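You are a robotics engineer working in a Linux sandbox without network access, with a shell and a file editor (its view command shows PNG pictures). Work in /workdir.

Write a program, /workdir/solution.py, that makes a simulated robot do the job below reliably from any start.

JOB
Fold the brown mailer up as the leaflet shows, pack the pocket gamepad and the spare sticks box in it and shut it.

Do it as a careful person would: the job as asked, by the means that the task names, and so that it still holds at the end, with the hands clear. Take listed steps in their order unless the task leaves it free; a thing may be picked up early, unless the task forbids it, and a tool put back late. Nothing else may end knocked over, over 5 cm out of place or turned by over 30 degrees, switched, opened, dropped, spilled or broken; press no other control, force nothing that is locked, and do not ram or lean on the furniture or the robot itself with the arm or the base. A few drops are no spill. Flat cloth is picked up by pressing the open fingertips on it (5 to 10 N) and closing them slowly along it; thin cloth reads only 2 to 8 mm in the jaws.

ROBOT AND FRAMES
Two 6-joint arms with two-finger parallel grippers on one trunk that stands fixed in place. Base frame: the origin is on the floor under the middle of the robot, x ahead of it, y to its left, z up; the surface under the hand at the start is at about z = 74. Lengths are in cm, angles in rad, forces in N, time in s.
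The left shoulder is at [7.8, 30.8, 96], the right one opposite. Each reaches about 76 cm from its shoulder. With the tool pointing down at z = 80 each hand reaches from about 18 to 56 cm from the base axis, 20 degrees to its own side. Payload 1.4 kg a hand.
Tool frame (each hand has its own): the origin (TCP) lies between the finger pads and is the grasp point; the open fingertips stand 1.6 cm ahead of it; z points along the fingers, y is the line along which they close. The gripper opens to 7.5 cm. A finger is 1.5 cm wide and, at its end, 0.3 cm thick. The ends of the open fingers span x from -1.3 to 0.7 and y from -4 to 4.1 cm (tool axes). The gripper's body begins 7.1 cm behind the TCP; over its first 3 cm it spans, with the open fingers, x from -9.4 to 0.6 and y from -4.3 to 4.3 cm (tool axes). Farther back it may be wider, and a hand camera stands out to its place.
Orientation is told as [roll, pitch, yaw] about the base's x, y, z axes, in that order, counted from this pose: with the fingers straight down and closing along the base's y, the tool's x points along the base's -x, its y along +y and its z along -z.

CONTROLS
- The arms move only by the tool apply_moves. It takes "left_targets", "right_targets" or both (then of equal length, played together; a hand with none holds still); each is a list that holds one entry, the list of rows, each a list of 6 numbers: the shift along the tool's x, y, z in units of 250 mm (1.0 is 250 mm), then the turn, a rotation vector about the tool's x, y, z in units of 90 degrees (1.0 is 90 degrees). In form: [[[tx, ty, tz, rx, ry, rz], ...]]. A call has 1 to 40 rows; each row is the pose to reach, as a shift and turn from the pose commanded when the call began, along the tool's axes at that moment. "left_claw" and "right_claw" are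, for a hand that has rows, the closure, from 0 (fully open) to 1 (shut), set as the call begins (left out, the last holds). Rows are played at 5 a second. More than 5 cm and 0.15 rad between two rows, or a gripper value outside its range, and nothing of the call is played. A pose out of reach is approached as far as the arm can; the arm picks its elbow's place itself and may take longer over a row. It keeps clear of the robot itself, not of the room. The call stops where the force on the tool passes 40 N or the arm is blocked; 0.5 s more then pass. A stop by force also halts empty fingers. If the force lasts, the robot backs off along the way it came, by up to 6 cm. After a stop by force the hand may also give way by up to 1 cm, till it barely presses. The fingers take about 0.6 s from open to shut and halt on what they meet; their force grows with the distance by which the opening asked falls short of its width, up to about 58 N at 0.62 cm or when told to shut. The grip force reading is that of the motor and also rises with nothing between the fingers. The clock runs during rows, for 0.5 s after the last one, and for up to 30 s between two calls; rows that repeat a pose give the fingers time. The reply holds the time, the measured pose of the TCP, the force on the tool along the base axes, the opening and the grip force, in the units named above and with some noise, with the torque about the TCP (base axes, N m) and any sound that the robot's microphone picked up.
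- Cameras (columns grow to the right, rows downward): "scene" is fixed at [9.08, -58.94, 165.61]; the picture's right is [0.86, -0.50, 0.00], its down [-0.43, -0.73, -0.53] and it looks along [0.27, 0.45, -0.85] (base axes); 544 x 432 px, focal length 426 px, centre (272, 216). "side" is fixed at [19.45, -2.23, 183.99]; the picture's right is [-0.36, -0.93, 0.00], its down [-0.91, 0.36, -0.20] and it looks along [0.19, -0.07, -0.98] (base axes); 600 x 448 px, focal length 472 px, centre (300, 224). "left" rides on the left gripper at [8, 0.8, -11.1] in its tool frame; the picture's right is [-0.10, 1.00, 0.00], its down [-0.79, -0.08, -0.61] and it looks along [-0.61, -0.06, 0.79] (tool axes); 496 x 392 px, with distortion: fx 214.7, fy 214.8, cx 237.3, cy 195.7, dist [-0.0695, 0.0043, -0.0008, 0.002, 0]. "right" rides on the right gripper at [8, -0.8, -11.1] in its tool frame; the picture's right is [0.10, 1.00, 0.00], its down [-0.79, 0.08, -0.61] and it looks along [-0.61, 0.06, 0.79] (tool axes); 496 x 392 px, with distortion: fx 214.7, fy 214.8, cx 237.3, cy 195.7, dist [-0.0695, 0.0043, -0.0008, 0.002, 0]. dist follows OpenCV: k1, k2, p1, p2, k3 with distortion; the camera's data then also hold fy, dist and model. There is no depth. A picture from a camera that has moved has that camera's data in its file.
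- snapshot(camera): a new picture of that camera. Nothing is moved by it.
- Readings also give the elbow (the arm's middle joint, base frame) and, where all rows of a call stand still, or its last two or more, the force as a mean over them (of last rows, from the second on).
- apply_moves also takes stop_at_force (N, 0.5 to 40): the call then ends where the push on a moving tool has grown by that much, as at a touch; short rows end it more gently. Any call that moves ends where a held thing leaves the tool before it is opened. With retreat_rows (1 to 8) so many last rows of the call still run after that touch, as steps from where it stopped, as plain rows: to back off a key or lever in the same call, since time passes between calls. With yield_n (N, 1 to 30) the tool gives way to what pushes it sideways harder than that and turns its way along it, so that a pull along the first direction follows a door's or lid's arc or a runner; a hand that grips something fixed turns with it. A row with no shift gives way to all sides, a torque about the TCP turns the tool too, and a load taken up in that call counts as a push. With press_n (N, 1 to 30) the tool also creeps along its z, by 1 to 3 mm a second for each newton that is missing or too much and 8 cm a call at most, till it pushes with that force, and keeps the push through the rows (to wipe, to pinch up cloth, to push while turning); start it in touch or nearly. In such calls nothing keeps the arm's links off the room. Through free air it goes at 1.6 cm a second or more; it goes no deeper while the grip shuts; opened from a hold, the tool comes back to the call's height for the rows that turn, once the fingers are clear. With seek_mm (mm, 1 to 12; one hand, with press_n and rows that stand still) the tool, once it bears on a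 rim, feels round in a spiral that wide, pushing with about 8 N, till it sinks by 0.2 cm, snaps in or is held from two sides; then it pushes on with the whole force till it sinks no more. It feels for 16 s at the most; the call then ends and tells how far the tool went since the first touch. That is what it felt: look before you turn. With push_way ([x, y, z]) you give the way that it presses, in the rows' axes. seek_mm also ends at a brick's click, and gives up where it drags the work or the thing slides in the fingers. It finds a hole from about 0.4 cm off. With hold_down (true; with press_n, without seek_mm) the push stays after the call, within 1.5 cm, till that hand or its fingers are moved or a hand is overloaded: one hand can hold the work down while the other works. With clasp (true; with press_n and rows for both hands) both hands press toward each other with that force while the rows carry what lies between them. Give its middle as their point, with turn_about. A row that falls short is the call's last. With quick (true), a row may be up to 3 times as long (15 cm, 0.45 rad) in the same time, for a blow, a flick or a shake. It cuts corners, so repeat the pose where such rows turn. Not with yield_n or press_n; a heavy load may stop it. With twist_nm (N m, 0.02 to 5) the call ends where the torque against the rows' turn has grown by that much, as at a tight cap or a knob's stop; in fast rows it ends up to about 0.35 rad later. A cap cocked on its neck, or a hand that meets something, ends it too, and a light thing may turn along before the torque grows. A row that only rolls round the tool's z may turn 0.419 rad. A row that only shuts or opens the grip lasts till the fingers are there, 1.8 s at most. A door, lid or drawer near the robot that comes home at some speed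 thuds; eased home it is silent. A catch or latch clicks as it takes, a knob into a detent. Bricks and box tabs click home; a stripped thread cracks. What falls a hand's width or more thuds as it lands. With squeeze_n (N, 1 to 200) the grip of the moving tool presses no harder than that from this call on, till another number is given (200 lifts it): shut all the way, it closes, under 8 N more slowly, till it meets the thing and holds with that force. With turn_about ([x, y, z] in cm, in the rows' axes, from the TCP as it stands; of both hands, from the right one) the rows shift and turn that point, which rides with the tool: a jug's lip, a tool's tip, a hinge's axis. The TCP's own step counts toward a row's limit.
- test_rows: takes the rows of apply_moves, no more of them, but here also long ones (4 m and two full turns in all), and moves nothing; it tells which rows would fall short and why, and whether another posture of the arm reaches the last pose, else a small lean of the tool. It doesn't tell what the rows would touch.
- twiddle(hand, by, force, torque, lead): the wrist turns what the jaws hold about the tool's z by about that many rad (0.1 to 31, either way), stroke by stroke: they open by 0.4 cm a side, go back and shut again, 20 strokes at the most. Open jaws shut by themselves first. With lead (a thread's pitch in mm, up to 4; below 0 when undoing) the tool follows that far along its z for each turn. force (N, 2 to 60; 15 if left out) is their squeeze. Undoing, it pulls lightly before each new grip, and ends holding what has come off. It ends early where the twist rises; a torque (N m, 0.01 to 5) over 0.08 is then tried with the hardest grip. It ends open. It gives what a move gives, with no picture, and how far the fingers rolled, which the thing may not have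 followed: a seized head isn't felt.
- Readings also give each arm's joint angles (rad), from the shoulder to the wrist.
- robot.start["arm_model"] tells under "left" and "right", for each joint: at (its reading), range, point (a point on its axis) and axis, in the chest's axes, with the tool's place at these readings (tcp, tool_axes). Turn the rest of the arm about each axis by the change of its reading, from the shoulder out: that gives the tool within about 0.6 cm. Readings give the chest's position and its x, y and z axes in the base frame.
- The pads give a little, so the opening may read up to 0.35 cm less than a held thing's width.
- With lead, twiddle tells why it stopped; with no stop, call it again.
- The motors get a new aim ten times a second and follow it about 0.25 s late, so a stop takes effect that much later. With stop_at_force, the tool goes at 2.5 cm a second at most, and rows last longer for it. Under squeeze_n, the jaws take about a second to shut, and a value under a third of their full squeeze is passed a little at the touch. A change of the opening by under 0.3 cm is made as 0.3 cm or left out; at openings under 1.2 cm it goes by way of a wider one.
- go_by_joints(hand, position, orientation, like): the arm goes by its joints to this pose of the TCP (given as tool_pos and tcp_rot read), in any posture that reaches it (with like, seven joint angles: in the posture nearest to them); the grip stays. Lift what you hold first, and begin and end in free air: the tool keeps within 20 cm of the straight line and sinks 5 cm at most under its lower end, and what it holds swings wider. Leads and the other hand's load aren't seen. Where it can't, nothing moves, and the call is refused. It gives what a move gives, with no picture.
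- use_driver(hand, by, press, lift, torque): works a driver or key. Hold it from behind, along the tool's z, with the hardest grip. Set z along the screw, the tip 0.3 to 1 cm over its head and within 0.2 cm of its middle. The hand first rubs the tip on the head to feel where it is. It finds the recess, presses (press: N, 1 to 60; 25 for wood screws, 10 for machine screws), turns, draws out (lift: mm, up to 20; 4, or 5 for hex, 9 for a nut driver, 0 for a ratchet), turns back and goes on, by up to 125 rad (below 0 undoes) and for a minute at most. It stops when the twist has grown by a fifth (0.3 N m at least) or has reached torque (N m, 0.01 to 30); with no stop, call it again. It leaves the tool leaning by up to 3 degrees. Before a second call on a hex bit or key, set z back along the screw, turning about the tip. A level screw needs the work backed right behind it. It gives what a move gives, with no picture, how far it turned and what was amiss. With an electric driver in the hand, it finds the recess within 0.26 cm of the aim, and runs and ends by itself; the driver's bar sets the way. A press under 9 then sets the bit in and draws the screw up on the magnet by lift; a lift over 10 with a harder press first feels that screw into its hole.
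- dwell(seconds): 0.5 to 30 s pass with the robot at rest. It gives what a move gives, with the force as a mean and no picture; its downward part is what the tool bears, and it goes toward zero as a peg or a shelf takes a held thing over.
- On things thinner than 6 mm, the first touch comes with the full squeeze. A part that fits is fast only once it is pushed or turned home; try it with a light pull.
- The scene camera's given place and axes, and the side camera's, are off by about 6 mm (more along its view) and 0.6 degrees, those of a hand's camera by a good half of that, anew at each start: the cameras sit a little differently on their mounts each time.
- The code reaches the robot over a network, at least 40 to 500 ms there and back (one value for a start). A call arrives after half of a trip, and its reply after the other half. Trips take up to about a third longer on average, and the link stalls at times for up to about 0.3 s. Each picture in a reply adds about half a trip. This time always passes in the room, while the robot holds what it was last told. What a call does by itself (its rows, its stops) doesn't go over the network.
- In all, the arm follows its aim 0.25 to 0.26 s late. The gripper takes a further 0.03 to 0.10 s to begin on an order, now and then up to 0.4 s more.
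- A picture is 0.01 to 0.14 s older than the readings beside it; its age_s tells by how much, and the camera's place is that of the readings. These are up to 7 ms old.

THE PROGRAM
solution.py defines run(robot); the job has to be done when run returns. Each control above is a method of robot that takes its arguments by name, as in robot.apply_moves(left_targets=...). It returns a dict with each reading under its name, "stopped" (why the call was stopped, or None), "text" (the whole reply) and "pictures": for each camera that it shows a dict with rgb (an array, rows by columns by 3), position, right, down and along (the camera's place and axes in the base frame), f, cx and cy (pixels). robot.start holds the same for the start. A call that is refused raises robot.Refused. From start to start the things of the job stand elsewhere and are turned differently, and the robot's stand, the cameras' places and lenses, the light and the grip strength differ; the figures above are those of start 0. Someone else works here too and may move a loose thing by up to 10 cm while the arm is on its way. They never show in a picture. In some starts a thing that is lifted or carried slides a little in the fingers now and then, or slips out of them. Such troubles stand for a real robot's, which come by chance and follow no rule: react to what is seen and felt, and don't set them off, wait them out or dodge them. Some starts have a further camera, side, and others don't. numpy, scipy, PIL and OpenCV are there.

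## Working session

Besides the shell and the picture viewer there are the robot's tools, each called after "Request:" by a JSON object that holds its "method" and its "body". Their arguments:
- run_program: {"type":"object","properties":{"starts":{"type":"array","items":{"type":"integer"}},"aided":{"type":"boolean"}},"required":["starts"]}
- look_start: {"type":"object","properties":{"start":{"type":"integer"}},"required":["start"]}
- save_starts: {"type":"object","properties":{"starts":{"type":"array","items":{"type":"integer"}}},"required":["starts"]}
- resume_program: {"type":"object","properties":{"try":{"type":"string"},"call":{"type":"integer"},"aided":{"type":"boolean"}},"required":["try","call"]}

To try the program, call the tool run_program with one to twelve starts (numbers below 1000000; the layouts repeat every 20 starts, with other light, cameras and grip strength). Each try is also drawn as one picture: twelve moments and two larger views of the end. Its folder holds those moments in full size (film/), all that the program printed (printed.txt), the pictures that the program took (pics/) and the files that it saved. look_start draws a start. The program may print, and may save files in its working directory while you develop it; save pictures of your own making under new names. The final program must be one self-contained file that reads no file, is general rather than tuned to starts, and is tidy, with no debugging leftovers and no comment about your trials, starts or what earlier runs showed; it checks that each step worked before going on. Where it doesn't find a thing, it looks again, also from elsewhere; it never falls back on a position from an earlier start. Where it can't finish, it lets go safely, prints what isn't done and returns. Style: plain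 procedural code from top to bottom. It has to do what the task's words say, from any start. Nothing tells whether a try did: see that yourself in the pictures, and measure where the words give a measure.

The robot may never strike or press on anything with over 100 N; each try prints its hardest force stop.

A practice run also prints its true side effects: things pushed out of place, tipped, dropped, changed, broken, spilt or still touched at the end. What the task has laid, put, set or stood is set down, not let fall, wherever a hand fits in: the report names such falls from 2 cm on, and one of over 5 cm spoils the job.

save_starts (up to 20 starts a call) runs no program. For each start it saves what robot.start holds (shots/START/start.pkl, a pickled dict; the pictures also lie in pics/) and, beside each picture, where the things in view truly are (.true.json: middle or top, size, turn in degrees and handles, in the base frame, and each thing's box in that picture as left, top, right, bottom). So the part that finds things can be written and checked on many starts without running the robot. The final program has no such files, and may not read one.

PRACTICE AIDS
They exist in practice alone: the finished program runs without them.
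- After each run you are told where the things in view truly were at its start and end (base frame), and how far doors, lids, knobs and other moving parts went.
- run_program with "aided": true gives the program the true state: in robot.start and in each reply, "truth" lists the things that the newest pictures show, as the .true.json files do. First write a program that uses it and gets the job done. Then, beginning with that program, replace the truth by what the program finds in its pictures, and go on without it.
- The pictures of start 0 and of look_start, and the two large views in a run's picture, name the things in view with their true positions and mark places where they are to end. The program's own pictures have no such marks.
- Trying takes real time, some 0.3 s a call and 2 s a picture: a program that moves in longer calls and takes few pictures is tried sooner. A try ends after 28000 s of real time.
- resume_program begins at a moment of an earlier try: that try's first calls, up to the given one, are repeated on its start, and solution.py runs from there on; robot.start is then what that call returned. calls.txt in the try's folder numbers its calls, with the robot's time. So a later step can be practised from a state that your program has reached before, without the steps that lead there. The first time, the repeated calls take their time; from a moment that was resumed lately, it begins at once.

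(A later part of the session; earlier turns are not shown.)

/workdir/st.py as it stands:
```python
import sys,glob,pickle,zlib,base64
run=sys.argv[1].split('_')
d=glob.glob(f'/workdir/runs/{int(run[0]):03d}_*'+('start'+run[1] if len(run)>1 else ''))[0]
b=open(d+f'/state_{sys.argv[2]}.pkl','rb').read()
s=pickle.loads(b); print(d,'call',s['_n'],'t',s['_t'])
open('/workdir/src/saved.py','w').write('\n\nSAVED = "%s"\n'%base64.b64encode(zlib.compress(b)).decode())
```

Request:
{"method": "resume_program", "body": {"try": "050_start12", "call": 171, "aided": true}}

```text
start 12: the program ran to its end; ended at 597 s after 133 calls; force stops 0; side effects: none; picture: runs/053_start12/film.png
truly, at the start (base frame, cm): brown mailer middle [32.8, -0.5, 74.1], turned -87.0 degrees; pocket gamepad middle [43.8, 21.8, 74.8], turned -158.0 degrees; brown mailer inside top [33.2, -0.5, 74.3], turned -87.0 degrees; spare sticks box middle [45.4, -32.0, 75.0], turned -119.0 degrees; brown mailer right wall top middle [33.5, -17.0, 74.1], turned to 0.0 degrees (shut 90.0, open 0.0); brown mailer right inner wall middle [33.6, -20.4, 74.1], turned to 0.0 degrees (shut 90.0, open 0.0); brown mailer left wall top middle [32.0, 15.9, 74.1], turned to 0.0 degrees (shut 90.0, open 0.0); brown mailer right outer wall middle [33.3, -13.5, 74.1], turned to -0.0 degrees (shut 90.0, open 0.0); brown mailer left inner wall middle [31.9, 19.4, 74.1], turned to 0.0 degrees (shut 90.0, open 0.0); brown mailer left outer wall middle [32.2, 12.5, 74.1], turned to -0.0 degrees (shut 90.0, open 0.0); brown mailer left back ear middle [40.9, 11.8, 74.1], turned to 0.0 degrees (shut 90.0, open 0.0); brown mailer right back ear middle [41.9, -12.1, 74.1], turned to 0.0 degrees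 (shut 90.0, open 0.0); brown mailer right front ear middle [24.6, -12.9, 74.1], turned to -0.0 degrees (shut 90.0, open 0.0); brown mailer left front ear middle [23.6, 11.1, 74.1], turned to -0.0 degrees (shut 90.0, open 0.0); brown mailer left lid wing middle [49.8, 11.3, 74.1], turned to 0.0 degrees (shut 90.0, open 0.0); brown mailer right lid wing middle [50.7, -10.8, 74.1], turned to 0.0 degrees (shut 90.0, open 0.0)
truly, at the end (base frame, cm): brown mailer middle [34.6, -2.6, 74.1], turned -78.0 degrees; pocket gamepad middle [36.7, 0.1, 75.1], turned 98.0 degrees; brown mailer inside top [35.0, -2.5, 74.3], turned -78.0 degrees; spare sticks box middle [34.7, -7.3, 76.3], turned -118.0 degrees; brown mailer left lid wing middle [34.0, 8.5, 84.5], turned to -12.4 degrees (shut 90.0, open 0.0); brown mailer right lid wing middle [39.2, -12.4, 85.2], turned to -37.1 degrees (shut 90.0, open 0.0); brown mailer left wall top middle [32.5, 6.7, 80.4], turned to 92.7 degrees (shut 90.0, open 0.0); brown mailer left outer wall middle [32.5, 7.0, 77.3], turned to 89.6 degrees (shut 90.0, open 0.0); brown mailer right wall top middle [36.6, -11.9, 80.4], turned to 93.0 degrees (shut 90.0, open 0.0); brown mailer left front ear middle [29.4, 6.0, 77.2], turned to 89.5 degrees (shut 90.0, open 0.0); brown mailer left inner wall middle [32.6, 6.3, 77.3], turned to 86.7 degrees (shut 90.0, open 0.0); brown mailer left back ear middle [35.6, 7.4, 77.2], turned to 89.5 degrees (shut 90.0, open 0.0); brown mailer right outer wall middle [36.7, -12.2, 77.3], turned to 89.6 degrees (shut 90.0, open 0.0); brown mailer right front ear middle [33.5, -12.6, 77.2], turned to 89.5 degrees (shut 90.0, open 0.0); brown mailer right inner wall middle [36.5, -11.5, 77.3], turned to 86.3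 degrees (shut 90.0, open 0.0); brown mailer right back ear middle [39.7, -11.2, 77.2], turned to 89.5 degrees (shut 90.0, open 0.0)
truly, parts that move: brown mailer right wall top turns from 90 (shut) to 0 (open) degrees: 0 at the start, 0 to 98.3 on the way, 93 at the end; brown mailer right inner wall turns from 90 (shut) to 0 (open) degrees: 0 at the start, -0.1 to 106.2 on the way, 86.3 at the end; brown mailer left wall top turns from 90 (shut) to 0 (open) degrees: 0 at the start, -0.8 to 98.2 on the way, 92.7 at the end; brown mailer right outer wall turns from 90 (shut) to 0 (open) degrees: -0 at the start, -0 to 90.4 on the way, 89.6 at the end; brown mailer left inner wall turns from 90 (shut) to 0 (open) degrees: 0 at the start, 0 to 111.7 on the way, 86.7 at the end; brown mailer left outer wall turns from 90 (shut) to 0 (open) degrees: -0 at the start, -0 to 90.5 on the way, 89.6 at the end; brown mailer left back ear turns from 90 (shut) to 0 (open) degrees: 0 at the start, -6.2 to 156 on the way, 89.5 at the end; brown mailer right back ear turns from 90 (shut) to 0 (open) degrees: 0 at the start, -0.8 to 161.1 on the way, 89.5 at the end
(-4,3,-1) w4.85 g0
15 f+(3.20,1.52,14.50) f-(-1.59,1.51,15.27) t=575 (35.5,-3.5,13.0,0.0) back=90 backR=90 front=90 frontR=90 innerR=86 lid=16 outerR=90 topL=86 topR=94 wingL=7 wingR=-3 | l(3.2,1.5,14.5) off(-0.6,0.4,-0.1) F(-4,6,-2) w4.85 g0
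30 f+(2.46,1.35,13.19) f-(-2.27,1.36,13.96) t=576 (35.4,-3.5,13.0,0.0) back=90 backR=90 front=90 frontR=90 innerR=86 lid=23 outerR=90 topL=86 topR=94 wingL=7 wingR=-14 | l(2.5,1.4,13.2) off(-0.1,0.3,0.8) F(3,0,2) w4.79 g0
45 f+(1.93,0.98,13.03) f-(-2.91,1.04,13.30) t=578 (35.4,-3.6,13.0,1.0) back=90 backR=90 front=90 frontR=90 innerR=86 lid=28 outerR=90 topL=86 topR=94 tuck=2 wingL=7 wingR=-25 | l(1.9,1.0,13.0) off(0.3,0.1,2.2) F(5,-2,12) w4.85 g5
55 f+(1.36,1.00,12.83) f-(-3.48,1.05,12.42) t=579 (35.4,-3.6,13.0,1.0) back=90 backR=90 front=90 frontR=90 innerR=86 lid=34 outerR=90 topL=86 topR=94 tuck=6 wingL=7 wingR=-34 | l(1.3,1.0,12.8) off(0.5,0.1,2.8) F(2,1,11) w4.85 g4
66 f+(0.41,1.12,12.07) f-(-4.32,1.14,10.98) t=580 (35.3,-3.6,14.0,1.0) back=89 backR=90 front=90 frontR=90 innerR=86 lid=41 outerR=90 topL=87 topR=94 tuck=8 wingL=4 wingR=-46 | l(0.4,1.1,12.1) off(0.1,0.1,3.0) F(-1,3,11) w4.85 g4
MARK 66 call 125 t 581.3
opened f+(0.74,1.05,10.90) f-(-6.62,1.17,10.00) t=582 (35.3,-3.6,14.0,0.0) backR=90 front=90 frontR=90 innerL=92 innerR=86 lid=44 outerR=90 topL=88 topR=94 tuck=8 wingR=-47 | l(0.7,1.1,10.9) off(0.5,0.2,2.0) F(-3,5,10) w7.42 g4
shut f+(0.27,1.06,9.82) f-(-7.07,1.09,10.68) t=585 (35.3,-3.6,14.0,0.0) backR=90 front=90 frontR=90 innerL=89 innerR=86 lid=55 outerR=90 topL=91 topR=94 tuck=-30 wingL=-4 wingR=-52 | l(0.3,1.1,9.8) off(1.6,0.4,3.2) F(1,-1,18) w7.39 g2
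held f+(-0.93,1.11,6.56) f-(-8.18,1.13,7.95) t=589 (35.3,-3.6,14.0,0.0) backR=90 front=90 frontL=90 frontR=90 innerR=86 lid=90 outerR=90 topL=93 topR=94 tuck=-76 wingL=-28 wingR=-69 | l(-0.9,1.1,6.6) off(0.4,0.2,-0.1) F(-1,-0,19) w7.39 g2
free f+(-1.53,1.03,12.54) f-(-8.75,1.01,13.98) t=591 (35.3,-3.6,14.0,0.0) back=90 backR=90 front=90 frontR=90 innerR=86 lid=63 outerR=90 topL=93 topR=94 tuck=-41 wingL=-12 wingR=-56 | l(-1.5,1.0,12.5) off(-0.2,-0.0,-0.1) F(1,-1,-0) w7.36 g0
   MOVED (-0.7,1.0,-2.0) lift_off:629
end t=597 (34.6,-2.6,12.0,0.0) backL=90 backR=90 frontL=90 frontR=90 innerL=87 innerR=86 outerL=90 outerR=90 topL=93 topR=93 wingL=-12 wingR=-37 | l(-2.3,22.1,13.9) off(-0.2,0.0,-0.1) F(2,-2,0) w7.36 g0 r(-2.1,-22.2,13.9) off(-0.1,-0.1,-0.1) F(-2,2,-0)
    pocket gamepad (2.6,2.2,1.1) 86.0 0
    spare sticks box (-0.9,-4.6,2.3) -130.0 17
```

```bash
cd /workdir; cat runs/053_start12/printed.txt | sed -E 's/ (back|front)[LR]=[0-9]+//g' | cut -c1-230 | head -130
```

```text
   MOVED (0.1,0.7,-1.0) raise_side:855
tipped t=332 (36.2,-0.9,3.0,10.0) back=86 lid=3 outerR=4 | l(-3.2,25.2,1.9) off(-0.2,0.1,-0.1) F(-0,-0,2) r(5.5,-9.0,12.6) off(0.0,-0.2,-0.4) F(-1,0,-4) w0.23 g59
under t=334 (36.3,-1.2,3.0,9.0) back=86 lid=3 outerL=3 outerR=4 | l(-3.0,20.6,2.8) off(-0.0,0.0,0.2) F(4,4,-3)
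   MOVED (-0.1,0.4,0.0) raise_side:858
72 t=338 (36.2,-0.9,3.0,5.0) back=88 innerL=4 lid=3 outerL=70 topL=5 | l(-2.7,12.8,9.8) off(0.3,-0.0,0.2) F(1,1,-2)
open f+(-2.50,16.73,7.72) f-(-2.82,12.03,9.88) t=341 (36.2,-0.9,4.0,5.0) back=88 innerL=3 lid=3 outerL=76 topL=4 | l(-2.8,12.0,9.9) off(0.2,-0.1,0.2) F(-0,1,2) w5.18 g0
   MOVED (-0.2,-0.9,1.0) raise_side:863
80 f+(-3.38,12.00,4.92) f-(-3.57,7.22,6.89) t=343 (36.0,-1.8,5.0,0.0) back=88 front=82 innerL=11 lid=3 outerL=90 topL=75 | l(-3.6,7.2,6.9) off(-0.6,1.2,-0.6) F(-1,6,9) w5.18 g0
3.9 f+(-3.31,10.77,5.10) f-(-3.52,7.22,6.68) t=344 (36.0,-1.8,5.0,0.0) back=88 front=83 innerL=9 lid=3 outerL=90 topL=85 | l(-3.5,7.2,6.7) off(-0.5,0.3,-0.2) F(-1,0,9) w3.89 g1
95 f+(-3.26,10.08,5.51) f-(-3.41,7.62,6.65) t=345 (36.0,-1.8,5.0,0.0) back=88 front=84 innerL=7 lid=3 outerL=87 topL=93 | l(-3.4,7.6,6.6) off(-0.4,-0.2,-0.1) F(2,-3,5) w2.71 g1
156 f+(-3.03,9.12,2.70) f-(-3.05,6.41,2.80) t=348 (36.0,-1.8,5.0,0.0) back=88 front=86 innerL=60 lid=3 outerL=89 topL=98 | l(-3.1,6.4,2.8) off(0.0,-1.2,-0.0) F(-2,2,2) w2.71 g0
pinch f+(-2.97,9.07,2.86) f-(-2.97,8.21,2.89) t=350 (36.0,-1.7,4.0,0.0) back=88 front=85 innerL=112 lid=3 outerL=90 topL=68 | l(-3.0,8.6,2.9) off(0.1,-0.8,0.1) F(4,-5,-2) w0.86 g59
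drag f+(-3.00,8.95,2.73) f-(-3.00,8.03,2.76) t=351 (36.0,-1.7,4.0,0.0) back=88 front=85 innerL=104 lid=3 outerL=90 topL=77 | l(-3.0,8.5,2.7) off(0.1,-1.0,-0.1) F(2,-2,11) w0.92 g11
drag f+(-3.03,8.97,2.64) f-(-3.04,8.05,2.67) t=353 (36.0,-1.7,4.0,0.0) back=88 front=86 innerL=99 lid=3 outerL=90 topL=81 | l(-3.0,8.5,2.7) off(0.0,-0.9,-0.1) F(2,-2,16) w0.92 g11 heard: click, click
free f+(-4.98,10.09,9.51) f-(-4.99,7.05,9.51) t=357 (36.0,-1.5,4.0,1.0) back=88 front=88 innerL=97 lid=3 outerL=90 topL=82 | l(-5.0,8.6,9.5) off(-0.0,-0.1,-0.0) F(-0,1,-3) w3.04 g0
pressed t=361 (36.0,-1.5,4.0,0.0) back=88 front=88 innerL=93 lid=2 outerL=90 topL=87 | l(-2.9,9.2,6.8) off(0.1,-0.2,0.2) F(1,-1,18)
MARK sideL call 24 t 369.6
gripped t=379 (36.0,-1.4,3.0,0.0) back=89 innerL=93 outerL=90 topL=86 | l(5.6,7.9,11.2) off(0.0,0.1,-0.3) F(2,0,0) w0.23 g59
held t=381 (36.0,-1.5,4.0,0.0) back=89 innerL=93 outerL=90 topL=86 | l(5.7,7.8,11.3) off(0.2,0.0,-0.2) F(-3,1,9) w0.23 g58
   MOVED (0.4,0.4,1.0) raise_side:855
tipped t=387 (36.4,-1.1,5.0,4.0) back=89 innerL=93 outerL=90 topL=86 | l(5.7,9.2,12.6) off(0.2,0.4,-0.4) F(4,-2,-2) w0.23 g59 r(-3.4,-24.9,2.0) off(-0.4,0.1,0.0) F(-1,1,2)
   MOVED (0.2,0.3,0.0) raise_side:857
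under t=389 (36.6,-0.8,5.0,4.0) back=89 innerL=93 innerR=3 outerL=90 outerR=5 topL=86 topR=3 | r(-2.5,-20.9,2.7) off(0.5,-0.2,0.1) F(1,-3,-1)
   MOVED (-0.3,-0.3,0.0) raise_side:858
72 t=393 (36.2,-1.1,4.0,0.0) innerL=93 innerR=6 outerL=90 outerR=68 topL=86 topR=7 | r(-2.4,-12.9,9.7) off(0.6,-0.0,0.1) F(4,-1,-2)
open f+(-2.53,-11.98,9.85) f-(-2.19,-16.67,7.66) t=396 (36.2,-1.1,4.0,0.0) innerL=93 innerR=4 outerL=90 outerR=76 topL=86 topR=5 | r(-2.5,-12.0,9.9) off(0.5,0.2,0.1) F(-1,-0,2) w5.18 g0
80 f+(-3.01,-6.86,6.69) f-(-2.75,-11.66,4.69) t=398 (36.2,-1.1,4.0,0.0) innerL=93 innerR=10 outerL=90 outerR=90 topL=86 topR=85 | r(-3.0,-6.9,6.7) off(0.1,-0.9,-0.8) F(-1,-2,4) w5.21 g0
3.9 f+(-3.08,-7.35,6.27) f-(-2.88,-10.92,4.74) t=399 (36.2,-1.1,4.0,0.0) innerL=93 innerR=11 outerL=90 outerR=86 topL=86 topR=95 | r(-3.1,-7.3,6.3) off(-0.0,-0.4,-0.6) F(0,0,4) w3.89 g1
move cut short: stopped in row 2 (right hand): the held thing left the tool; the commanded pose is now the measured one
95 f+(-2.90,-8.04,6.02) f-(-2.76,-10.37,4.99) t=403 (36.3,-1.1,4.0,0.0) innerL=93 innerR=22 outerL=90 outerR=88 topL=86 topR=96 | r(-2.9,-8.0,6.0) off(0.1,-0.2,-0.7) F(2,2,4) w2.54 g4
156 f+(-3.20,-7.70,2.62) f-(-3.19,-10.24,2.62) t=405 (36.3,-1.1,4.0,0.0) front=88 innerL=93 innerR=60 outerL=90 outerR=89 topL=86 topR=98 | r(-3.2,-7.6,2.6) off(-0.2,-0.0,-0.2) F(-3,-2,3) w2.54 g1
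pinch f+(-3.18,-9.19,2.81) f-(-3.19,-10.05,2.82) t=407 (36.3,-1.1,4.0,0.0) front=87 innerL=93 innerR=106 lid=2 outerL=90 outerR=90 topL=86 topR=74 | r(-3.2,-9.6,2.8) off(-0.2,-0.2,0.0) F(2,0,0) w0.86 g59
drag f+(-3.15,-9.26,2.76) f-(-3.15,-10.18,2.76) t=409 (36.3,-1.1,4.0,0.0) front=87 innerL=93 innerR=104 lid=2 outerL=90 outerR=90 topL=86 topR=77 | r(-3.1,-9.7,2.8) off(-0.1,-0.3,-0.0) F(1,1,12) w0.92 g11
drag f+(-3.13,-9.34,2.64) f-(-3.14,-10.26,2.64) t=410 (36.3,-1.1,4.0,0.0) front=89 innerL=93 innerR=99 lid=2 outerL=90 outerR=90 topL=86 topR=81 | r(-3.1,-9.8,2.6) off(-0.1,-0.4,-0.2) F(1,1,16) w0.92 g11 heard: click, click
free f+(-5.41,-7.99,9.54) f-(-5.38,-10.99,9.56) t=415 (36.3,-1.3,5.0,0.0) innerL=93 innerR=97 outerL=90 outerR=90 topL=86 topR=82 | r(-5.4,-9.5,9.5) off(-0.4,0.2,0.0) F(-0,-2,-2) w3.00 g0
pressed t=419 (36.3,-1.3,5.0,0.0) innerL=93 innerR=90 outerL=90 outerR=90 topL=86 topR=91 | r(-3.0,-9.5,6.7) off(-0.0,-0.2,0.1) F(1,1,20)
   MOVED (-0.3,-0.4,2.0) let_go:644
sides t=433 (36.0,-1.7,7.0,0.0) innerL=93 innerR=90 outerL=90 outerR=90 topL=86 topR=90 | l(-1.6,22.5,13.8) off(-0.3,0.1,-0.2) F(1,-1,-0) w7.46 g0 r(-2.9,-22.8,14.0) off(-0.1,0.0,-0.0) F(3,0,0)
    pocket gamepad (13.5,22.4,0.8) -164.0 0
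    spare sticks box (5.6,-31.2,1.0) -126.0 0
MARK sides call 57 t 433.9
around f+(12.51,26.25,0.47) f-(14.58,19.08,0.39) t=439 (36.0,-1.7,7.0,0.0) innerL=93 innerR=90 outerL=90 outerR=90 topL=86 topR=90 | l(13.5,22.7,0.4) off(-0.0,0.2,-0.0) F(3,-0,-0) w7.46 g0
taken f+(12.69,25.22,0.25) f-(14.06,20.43,0.15) t=442 (36.0,-1.7,7.0,0.0) innerL=93 innerR=90 outerL=90 outerR=90 topL=86 topR=90 | l(13.4,22.8,0.2) off(-0.2,0.4,-0.2) F(-2,0,2) w4.98 g12
lifted f+(12.95,25.16,11.54) f-(14.33,20.38,11.44) t=445 (36.0,-1.7,7.0,0.0) innerL=93 innerR=90 outerL=90 outerR=90 topL=86 topR=90 | l(13.6,22.8,11.5) off(0.1,0.4,-0.5) F(1,0,-2) w4.98 g12
True
above f+(1.29,2.41,10.40) f-(-3.69,2.39,10.48) t=450 (36.0,-1.7,7.0,0.0) back=90 front=89 innerL=93 innerR=90 outerL=90 topL=86 topR=90 | l(-1.2,2.4,10.4) off(-0.2,0.2,-0.6) F(-5,7,-2) w4.98 g12
   MOVED (0.9,0.1,8.0) put_in:926
down f+(2.30,1.96,0.58) f-(-2.68,1.97,0.65) t=452 (36.9,-1.6,15.0,0.0) back=90 front=89 innerL=93 innerR=90 outerL=90 outerR=90 topL=86 | l(-0.2,2.0,0.6) off(-0.6,-0.3,-0.1) F(2,-1,3) w4.98 g12
opened f+(2.60,2.35,0.74) f-(-2.98,2.36,0.83) t=454 (36.7,-1.6,15.0,0.0) back=90 front=89 innerL=93 innerR=90 outerL=90 outerR=90 topL=86 | l(-0.2,2.4,0.8) off(-0.6,0.1,0.0) F(0,-1,-2) w5.58 g0
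out f+(1.74,1.95,10.88) f-(-3.84,1.94,10.94) t=456 (36.8,-1.6,16.0,0.0) back=90 front=89 innerL=93 innerR=90 outerL=90 topL=86 topR=90 | l(-1.1,1.9,10.9) off(-0.0,-0.3,-0.1) F(-1,3,-2) w5.58 g0
pushed t=460 (36.8,-1.6,16.0,0.0) back=90 front=89 innerL=93 innerR=90 outerL=90 outerR=90 topL=86 | l(-0.4,2.5,0.9) off(-0.6,0.2,-0.1) F(2,-5,-1)
gamepad t=465 (36.8,-1.6,16.0,0.0) innerL=93 innerR=90 outerL=90 outerR=90 topL=86 topR=90 | l(-1.3,22.3,14.6) off(-0.0,-0.1,0.6) F(2,-1,0) r(-2.9,-22.8,14.0) off(-0.1,-0.0,-0.0) F(3,-0,-1)
    pocket gamepad (2.3,2.3,1.1) 83.0 0
    spare sticks box (-0.1,-31.6,1.0) -135.0 0
MARK gamepad call 72 t 466.3
around f+(-3.59,-29.73,0.57) f-(1.70,-35.04,0.55) t=473 (36.8,-1.6,16.0,0.0) innerL=93 outerL=90 outerR=90 topL=86 | r(-0.9,-32.4,0.6) off(-0.0,0.1,0.1) F(0,-0,1) w7.49 g0
taken f+(-2.51,-30.83,0.36) f-(0.61,-33.96,0.36) t=477 (36.8,-1.6,16.0,0.0) innerL=93 outerL=90 outerR=90 topL=86 | r(-1.0,-32.4,0.4) off(-0.0,0.0,-0.1) F(1,-1,2) w4.42 g10
lifted f+(-2.28,-30.70,11.88) f-(0.86,-33.82,11.89) t=479 (36.8,-1.6,16.0,0.0) innerL=93 outerL=90 topL=86 | r(-0.7,-32.3,11.9) off(0.2,0.2,-0.1) F(-2,-1,-2) w4.42 g11
True
above f+(-3.52,-5.61,10.89) f-(0.90,-5.60,10.86) t=483 (36.8,-1.6,16.0,0.0) back=90 front=89 innerR=90 outerR=90 topL=86 topR=90 | r(-1.3,-5.6,10.9) off(-0.3,-0.2,-0.1) F(-5,-4,-1) w4.42 g11
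   MOVED (1.1,0.3,0.0) put_in:926
down f+(1.78,-3.58,5.49) f-(6.19,-3.54,5.48) t=485 (37.9,-1.3,16.0,35.0) back=85 front=89 innerL=93 innerR=90 lid=38 outerR=90 topL=86 topR=90 tuck=15 | r(4.0,-3.6,5.5) off(5.4,3.6,4.2) F(2,0,9) w4.42 g10
opened f+(1.64,-3.59,5.54) f-(6.72,-3.57,5.56) t=486 (37.7,-1.3,16.0,34.0) back=85 front=89 innerL=93 innerR=90 lid=38 outerR=90 topL=86 topR=90 tuck=14 | r(4.2,-3.6,5.5) off(5.6,3.6,4.3) F(2,-1,4) w5.08 g0
   MOVED (-1.0,-0.6,0.0) put_in:928
out f+(-3.65,-5.48,10.92) f-(1.47,-5.47,10.86) t=489 (36.7,-1.9,16.0,5.0) back=89 front=89 innerR=90 lid=13 outerR=90 topL=86 topR=90 | r(-1.1,-5.5,10.9) off(-0.1,-0.0,-0.1) F(5,4,1) w5.12 g0
packed t=492 (36.7,-2.0,17.0,0.0) innerL=93 innerR=90 outerL=90 outerR=90 topL=86 topR=90 | l(1.3,22.5,14.6) off(-0.2,0.0,0.6) F(1,-1,-0) r(-2.1,-22.3,14.0) off(0.2,-0.0,0.0) F(3,1,1) w5.12 g0
    pocket gamepad (3.0,2.0,1.1) 90.0 0
    spare sticks box (3.2,-3.1,2.9) -90.0 9
MARK packed call 85 t 493.7
   MOVED (1.5,-1.6,-4.0) grip_lid:824
   MOVED (-0.7,-0.8,7.0) grip_lid:826
gripped t=501 (37.6,-4.3,19.0,7.0) back=89 innerL=93 lid=9 outerL=90 topL=86 topR=90 | l(5.8,8.0,11.7) off(0.3,0.3,0.2) F(2,-0,-0) w0.20 g59
held t=502 (37.4,-4.5,20.0,9.0) back=89 innerL=93 lid=10 outerL=90 topL=86 topR=90 | l(5.8,7.9,11.7) off(0.2,0.1,0.2) F(2,3,7) w0.20 g60
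   MOVED (-3.8,1.4,-20.0) fold_tuck:948
tuck t=513 (33.6,-3.1,0.0,8.0) back=89 innerL=93 lid=8 outerL=90 topL=86 topR=90 wingL=18 | r(3.8,-2.4,14.9) off(1.7,0.2,-0.1) F(-2,-2,3)
   MOVED (0.6,-0.4,4.0) fold_tuck:949
free t=516 (34.2,-3.5,4.0,8.0) back=89 front=89 innerL=93 lid=9 outerL=90 topL=86 topR=90 wingL=14 | r(1.2,-14.1,23.9) off(0.2,-0.0,-0.1) F(6,2,2)
80 t=524 (34.4,-3.6,5.0,9.0) innerL=93 innerR=90 lid=10 outerL=90 outerR=90 topL=86 topR=90 wingL=13 | r(1.7,-9.3,13.0) off(-0.3,0.6,0.3) F(1,-1,-1)
   MOVED (-0.3,0.2,-1.0) fold_wing:964
wing t=527 (34.1,-3.4,4.0,9.0) back=89 innerL=93 lid=10 outerL=90 topL=86 topR=90 wingL=14 | r(3.8,-5.4,13.5) off(0.7,0.3,0.8) F(1,-0,-1)
free t=530 (34.1,-3.4,4.0,9.0) back=89 front=89 innerL=93 lid=10 outerL=90 topL=86 topR=90 wingL=14 | r(0.3,-19.0,15.1) off(0.3,0.1,0.1) F(-0,0,-2)
   MOVED (1.1,-0.4,5.0) let_go:644
   MOVED (0.3,0.2,-2.0) let_go:645
wingR t=536 (35.5,-3.6,7.0,0.0) innerL=93 innerR=90 outerL=90 outerR=90 topL=86 topR=90 wingL=5 | l(6.1,18.6,17.7) off(0.0,0.2,0.5) F(-0,-1,-2) w7.49 g0 r(0.3,-19.1,15.2) off(0.3,0.0,0.2) F(1,0,-2)
    pocket gamepad (2.7,2.2,1.1) 86.0 0
    spare sticks box (-0.8,-4.5,2.3) -129.0 17
MARK wingR call 105 t 537.1
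   MOVED (0.4,0.1,3.0) press_on:620<hold_ridge:973
   MOVED (-0.2,-0.1,2.0) fold_wing:963
80 t=555 (35.7,-3.6,12.0,0.0) front=90 innerR=90 lid=18 outerL=90 outerR=90 topL=86 topR=91 wingL=10 wingR=-8 | l(2.7,9.8,13.6) off(1.0,-0.0,0.9) F(2,3,-0)
wing t=558 (35.6,-3.6,12.0,0.0) front=90 innerR=89 lid=16 outerR=90 topL=86 topR=92 wingL=7 wingR=-4 | l(4.5,5.3,13.7) off(1.5,0.0,1.0) F(-2,2,0)
free t=560 (35.5,-3.6,13.0,0.0) back=90 front=90 innerR=88 lid=16 outerR=90 topL=86 topR=93 wingL=7 wingR=-3 | l(0.2,19.0,15.4) off(0.2,0.0,0.4) F(-0,-1,-3)
wingL t=562 (35.5,-3.6,13.0,0.0) back=90 front=90 innerR=88 lid=16 outerR=90 topL=86 topR=93 wingL=7 wingR=-3 | l(0.2,19.0,15.4) off(0.2,0.0,0.4) F(-1,-0,-2) r(-2.2,-9.3,6.8) off(0.6,0.3,0.2) F(-0,-1,23)
    pocket gamepad (2.7,2.2,1.1) 86.0 0
    spare sticks box (-0.9,-4.5,2.3) -130.0 17
MARK wingL call 116 t 563.2
over f+(6.57,0.97,20.48) f-(1.74,0.99,20.02) t=572 (35.5,-3.5,13.0,0.0) back=90 front=90 innerR=86 lid=13 outerR=90 topL=86 topR=94 wingL=7 | l(6.5,1.0,20.5) off(-0.1,-0.1,-0.5) F(2,-1,1) w4.85 g0
astride f+(6.25,1.06,16.55) f-(1.41,1.05,16.85) t=573 (35.5,-3.5,13.0,0.0) back=90 front=90 innerR=86 lid=12 outerR=90 topL=86 topR=94 wingL=7 | l(6.2,1.1,16.5) off(-0.1,0.0,0.4) F(-4,3,-1) w4.85 g0
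15 f+(3.20,1.52,14.50) f-(-1.59,1.51,15.27) t=575 (35.5,-3.5,13.0,0.0) back=90 front=90 innerR=86 lid=16 outerR=90 topL=86 topR=94 wingL=7 wingR=-3 | l(3.2,1.5,14.5) off(-0.6,0.4,-0.1) F(-4,6,-2) w4.85 g0
30 f+(2.46,1.35,13.19) f-(-2.27,1.36,13.96) t=576 (35.4,-3.5,13.0,0.0) back=90 front=90 innerR=86 lid=23 outerR=90 topL=86 topR=94 wingL=7 wingR=-14 | l(2.5,1.4,13.2) off(-0.1,0.3,0.8) F(3,0,2) w4.79 g0
45 f+(1.93,0.98,13.03) f-(-2.91,1.04,13.30) t=578 (35.4,-3.6,13.0,1.0) back=90 front=90 innerR=86 lid=28 outerR=90 topL=86 topR=94 tuck=2 wingL=7 wingR=-25 | l(1.9,1.0,13.0) off(0.3,0.1,2.2) F(5,-2,12) w4.85 g5
55 f+(1.36,1.00,12.83) f-(-3.48,1.05,12.42) t=579 (35.4,-3.6,13.0,1.0) back=90 front=90 innerR=86 lid=34 outerR=90 topL=86 topR=94 tuck=6 wingL=7 wingR=-34 | l(1.3,1.0,12.8) off(0.5,0.1,2.8) F(2,1,11) w4.85 g4
66 f+(0.41,1.12,12.07) f-(-4.32,1.14,10.98) t=580 (35.3,-3.6,14.0,1.0) back=89 front=90 innerR=86 lid=41 outerR=90 topL=87 topR=94 tuck=8 wingL=4 wingR=-46 | l(0.4,1.1,12.1) off(0.1,0.1,3.0) F(-1,3,11) w4.85 g4
MARK 66 call 125 t 581.3
opened f+(0.74,1.05,10.90) f-(-6.62,1.17,10.00) t=582 (35.3,-3.6,14.0,0.0) front=90 innerL=92 innerR=86 lid=44 outerR=90 topL=88 topR=94 tuck=8 wingR=-47 | l(0.7,1.1,10.9) off(0.5,0.2,2.0) F(-3,5,10) w7.42 g4
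shut f+(0.27,1.06,9.82) f-(-7.07,1.09,10.68) t=585 (35.3,-3.6,14.0,0.0) front=90 innerL=89 innerR=86 lid=55 outerR=90 topL=91 topR=94 tuck=-30 wingL=-4 wingR=-52 | l(0.3,1.1,9.8) off(1.6,0.4,3.2) F(1,-1,18) w7.39 g2
held f+(-0.93,1.11,6.56) f-(-8.18,1.13,7.95) t=589 (35.3,-3.6,14.0,0.0) front=90 innerR=86 lid=90 outerR=90 topL=93 topR=94 tuck=-76 wingL=-28 wingR=-69 | l(-0.9,1.1,6.6) off(0.4,0.2,-0.1) F(-1,-0,19) w7.39 g2
free f+(-1.53,1.03,12.54) f-(-8.75,1.01,13.98) t=591 (35.3,-3.6,14.0,0.0) back=90 front=90 innerR=86 lid=63 outerR=90 topL=93 topR=94 tuck=-41 wingL=-12 wingR=-56 | l(-1.5,1.0,12.5) off(-0.2,-0.0,-0.1) F(1,-1,-0) w7.36 g0
   MOVED (-0.7,1.0,-2.0) lift_off:629
end t=597 (34.6,-2.6,12.0,0.0) innerL=87 innerR=86 outerL=90 outerR=90 topL=93 topR=93 wingL=-12 wingR=-37 | l(-2.3,22.1,13.9) off(-0.2,0.0,-0.1) F(2,-2,0) w7.36 g0 r(-2.1,-22.2,13.9) off(-0.1,-0.1,-0.1) F(-2,2,-0)
    pocket gamepad (2.6,2.2,1.1) 86.0 0
    spare sticks box (-0.9,-4.6,2.3) -130.0 17
```

View /workdir/runs/053_start12/film.png

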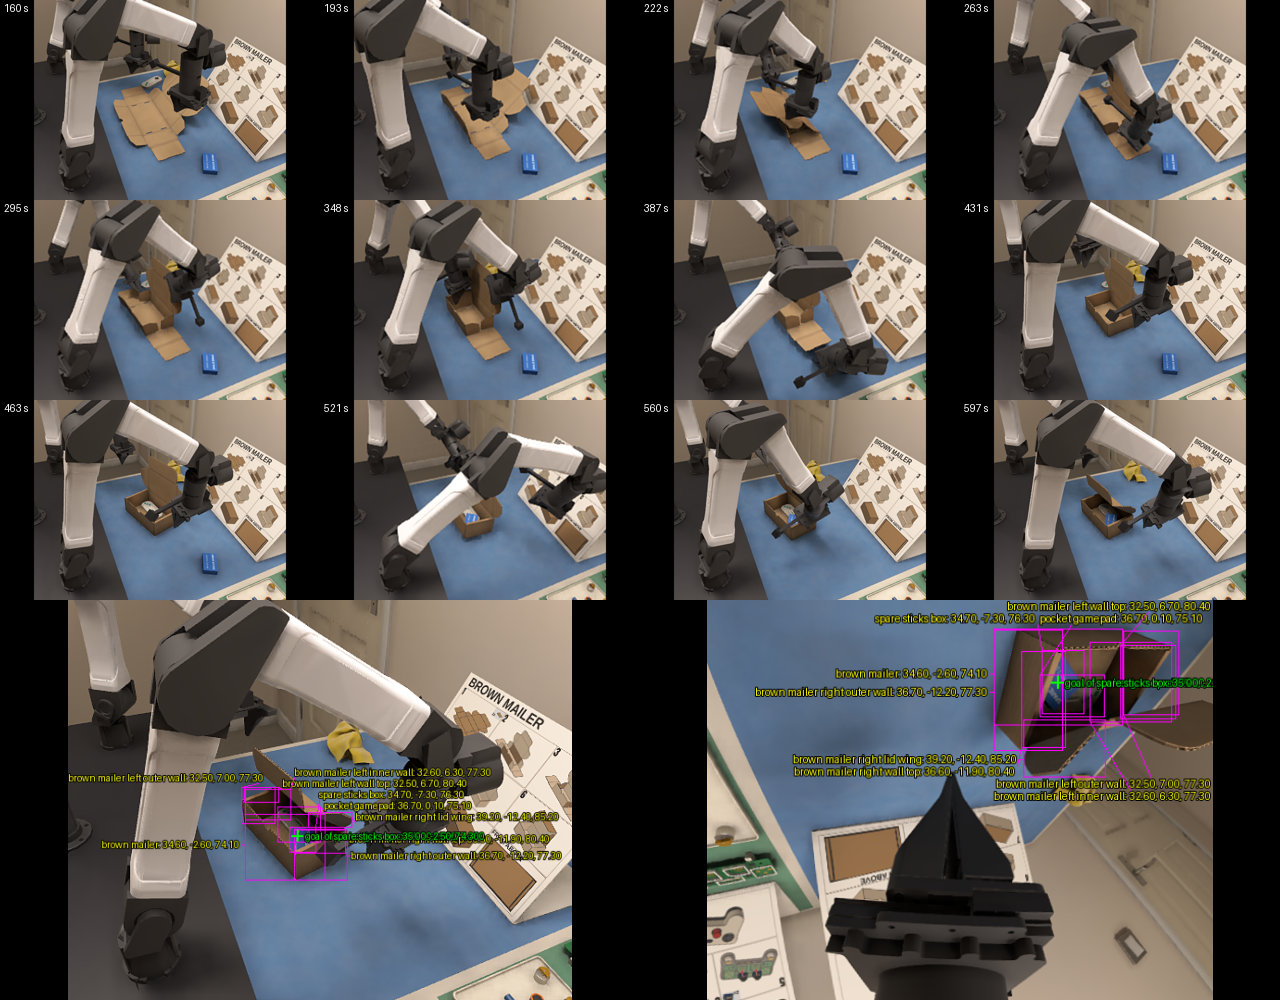

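```bash
cd /workdir && cat geo.py; cat plan.py | head -60; python3 st.py 53 sides; grep -n "" runs/053_start12/calls.txt | sed -n 212,230p
```

```text
import numpy as np
from scipy.spatial import ConvexHull, cKDTree
import lib0 as L
from lib0 import pose,carry,inv,fk,S,rot
def surf(V,d=0.5):
    V=np.array(V,float); out=[]
    for t in ConvexHull(V).simplices:
        a,b,c=V[t]; n=int(max(np.linalg.norm(a-b),np.linalg.norm(a-c),np.linalg.norm(b-c))/d)+1
        i,j=np.meshgrid(np.arange(n+1),np.arange(n+1)); k=i+j<=n
        out.append(a+np.outer(i[k]/n,b-a)+np.outer(j[k]/n,c-a))
    P=np.vstack(out); _,u=np.unique(np.round(P/(d*0.8)).astype(int),axis=0,return_index=True)
    return np.vstack([P[u],V])
def box(x,y,z): return [(a,b,c) for a in x for b in y for c in z]
def cyl(ax,c,r,lo,hi):
    t=np.arange(12)*np.pi/6; o=[]
    for e in (lo,hi):
        P=np.zeros((12,3)); P[:,(ax+1)%3]=r*np.cos(t); P[:,(ax+2)%3]=r*np.sin(t); P[:,ax]=e; o.append(P+c)
    return np.vstack(o)
FING=[[(.55,0,1.6),(-.5,0,1.6),(.55,.2,1.6),(-.5,.2,1.6),(.6,0,-1),(.6,.7,-1),(-2.5,0,-1),(-2.5,.3,-1)],
      [(.6,0,-1),(.6,.7,-1),(-2.5,0,-1),(-2.5,.3,-1),(.6,0,-5.2),(.6,2.5,-5.2),(-5.6,0,-5.2),(-5.6,2.2,-5.2)],
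      box((-9,.6),(0,2.5),(-5.2,-6.3))]
BODY={'plate':box((-8.6,-.3),(-4.2,4.2),(-6.8,-8.8)),'motor':cyl(2,(-4.4,0,0),2.9,-8.8,-19.3),
      'stick':box((-2,8.5),(-.5,.5),(-11.8,-12.8))}
def camera(h): return carry(pose((8.9,.8*L.SIDE[h],-12.2),rot('y',-37.6)),box((-1.25,1.25),(-1.25,1.25),(-1.25,1.25)))
L5={'j6':cyl(0,(0,0,-7.4),3,3.5,8.6),'j5':cyl(1,(0,0,0),3.1,-3.6,3.6),'neck':box((-1,4.5),(-3,3),(0,-4.5))}
FORE={'fore':box((0,22),(-3.2,3.2),(-2.3,2.3))}
_c={}
def pieces(h,q,opening=0.0,T=None):
    N,p,a=fk(h,q)
    G=np.eye(4) if T is None else T@inv(N)
    out={}
    for k,V in enumerate(FING):
        for s in (1,-1): out['f%d%+d'%(k,s)]=(N@pose((0,s*opening/2,0),np.diag([1,s,1])),V)
    for k,V in BODY.items(): out[k]=(N,V)
    out['cam'+h[0]]=(N,camera(h))
    x=a[4]*L.SIDE[h]; y=a[3]; F=pose(p[3],np.c_[x,y,np.cross(x,y)])
    for k,V in L5.items(): out[k]=(F,V)
    x=p[2]-p[3]; x/=np.linalg.norm(x); x=L.expm(a[3]*0.2)@x
    out['fore']=(pose(p[3],np.c_[x,y,np.cross(x,y)]),FORE['fore'])
    return {k:(G@F,V) for k,(F,V) in out.items()}
def cloud(h,q,opening=0.0,T=None):
    P=[];N=[]
    for k,(F,V) in pieces(h,q,opening,T).items():
        if k not in _c: _c[k]=surf(V,0.3 if k[:2]=='f0' else 0.6)
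        P.append(carry(F,_c[k])); N+=[k]*len(_c[k])
    return np.vstack(P),np.array(N)
def arm_gap(A,B):
    d,i=cKDTree(B[0]).query(A[0],distance_upper_bound=8); k=np.argmin(d)
    return (d[k],A[1][k],B[1][i[k]]) if np.isfinite(d[k]) else (8,'','')
TR=[16.0,78.5,85.3]
def trunk_gap(A,TR=TR):
    P=A[0]; d=np.hypot(np.maximum(P[:,0]-TR[0],0),np.maximum(np.maximum(TR[1]-P[:,2],P[:,2]-TR[2]),0)); k=np.argmin(d)
    return d[k],A[1][k]
import pickle, numpy as np, cv2, itertools
import lib0 as L, geo
from lib0 import *
np.set_printoptions(precision=1,suppress=True,linewidth=200)
class R: start=pickle.load(open('/workdir/shots/12/start.pkl','rb'))
begin(R); S['box']=np.array([35.,0,0])
for h in HANDS: S['errors'][h]=S['errors'][h]*0
_pp={}
def panel_pts(n,d=0.35):
    if n not in _pp:
        o=np.array(PANELS[n][3],np.float32); lo,hi=o.min(0),o.max(0)
        g=np.array([(x,y) for x in np.linspace(lo[0],hi[0],int((hi[0]-lo[0])/d)+2) for y in np.linspace(lo[1],hi[1],int((hi[1]-lo[1])/d)+2)])
        g=g[[cv2.pointPolygonTest(o,(float(x),float(y)),True)>-0.02 for x,y in g]]
        _pp[n]=np.c_[g,np.full(len(g),0.15)]
    return _pp[n]
def card(angles):
    F=frames(angles); B=flat_pose(*S['box']); P=[];N=[]
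    for n in PANELS:
        p=carry(B@F[n],panel_pts(n)); P.append(p); N+=[n]*len(p)
    return np.vstack(P),np.array(N)
def arm(h,w,op=0.0,cmd=False):
    q,m=ik(h,tool(w))
    if cmd:
        T,p,a=fk(h,q); q=q+np.cross(a,carry(T,TIP+[0,w[10],0])-p)@w[6:9]/100/STIFFNESS
    lim=S['arm'][h]['range']; margin=np.degrees(np.minimum(q-lim[:,0],lim[:,1]-q)); 
    return q,m,margin,geo.cloud(h,q,op)
def gaps(h,w,angles=None,op=0.0,other=None,skip=2.0,C=None):
    q,m,margin,A=arm(h,w,op)
    out={'reach':(-m if m>0.1 else margin.min()/5,'J%d'%margin.argmin())}
    out['trunk']=geo.trunk_gap(A)
    T=tool(w); depth=1.6-carry(inv(T),A[0])[:,2]
    far=depth>skip
    k=np.argmin(np.where(depth>4,A[0][:,2],99)); out['table']=(A[0][k,2]-74.3,A[1][k])
    if angles is not None or C is not None:
        C=card(angles) if C is None else C
        d,a,b=geo.arm_gap((A[0][far],A[1][far]),C); out['card']=(d-0.15,a+'/'+b)
    if other is not None:
        d,a,b=geo.arm_gap(A,other); out['arms']=(d-1,a+'/'+b)
    return out,A,q
def show(out): return ' '.join('%s %.1f %s'%(k,v[0],v[1]) for k,v in out.items() if v[0]<3)
def report(ws,angles=None,ops={},tag='',skip=2.0):
    C=card(angles) if angles is not None else None; A=None; txt=[]
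    for h,w in ws.items():
        o,A,q=gaps(h,w,None,ops.get(h,0),A,skip,C); txt.append(h[0]+': '+show(o))
    print(tag,' | '.join(txt))
def draw(ws,angles,ops={},views=((-90,0),(0,0),(-90,89),(-135,30)),sc=9,centre=None):
    P=[card(angles)[0]]; names=card(angles)[1]; ids=np.array([list(PANELS).index(n) for n in names])
    col=[np.c_[60+ids*37%60,130+ids*53%70,190+ids*29%50]]
    for h,w in ws.items():
        A=arm(h,w,ops.get(h,0))[3]; P.append(A[0]); k=np.array([sum(map(ord,n))*31%70 for n in A[1]])
        col.append(np.c_[k+(170 if h=='left' else 40),k+70,k+(40 if h=='left' else 170)])
    P=np.vstack(P)-(np.r_[S['box'][:2],84] if centre is None else centre); col=np.vstack(col); ims=[]
    for az,el in views:
        a,e=np.radians([az,el]); r=np.array([np.cos(a),np.sin(a),0]); f=np.array([-np.sin(a)*np.cos(e),np.cos(a)*np.cos(e),-np.sin(e)]); u=np.cross(r,f)
        im=np.full((340,460,3),255,np.uint8)
        for i in np.argsort(-P@f): cv2.circle(im,(int(230+sc*P[i]@r),int(200-sc*P[i]@u)),2,tuple(int(c) for c in col[i]),-1)
        ims.append(im)
    return np.hstack(ims)
def save(ims): cv2.imwrite('/workdir/t/a.png',np.vstack(ims))

/workdir/runs/053_start12 call 57 t 433.9
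212:212 405.1 s apply_moves
213:213 407.1 s apply_moves
214:214 408.7 s apply_moves
215:215 410.2 s apply_moves
216:216 412.1 s apply_moves
217:217 413.4 s apply_moves
218:218 414.8 s apply_moves
219:219 416.0 s apply_moves
220:220 418.6 s apply_moves
221:221 421.6 s apply_moves
222:222 423.5 s apply_moves
223:223 424.7 s apply_moves
224:224 426.4 s apply_moves
225:225 430.8 s apply_moves
226:226 431.2 s snapshot
227:227 432.6 s dwell
228:228 433.9 s dwell
229:229 435.5 s apply_moves
230:230 437.1 s apply_moves
```

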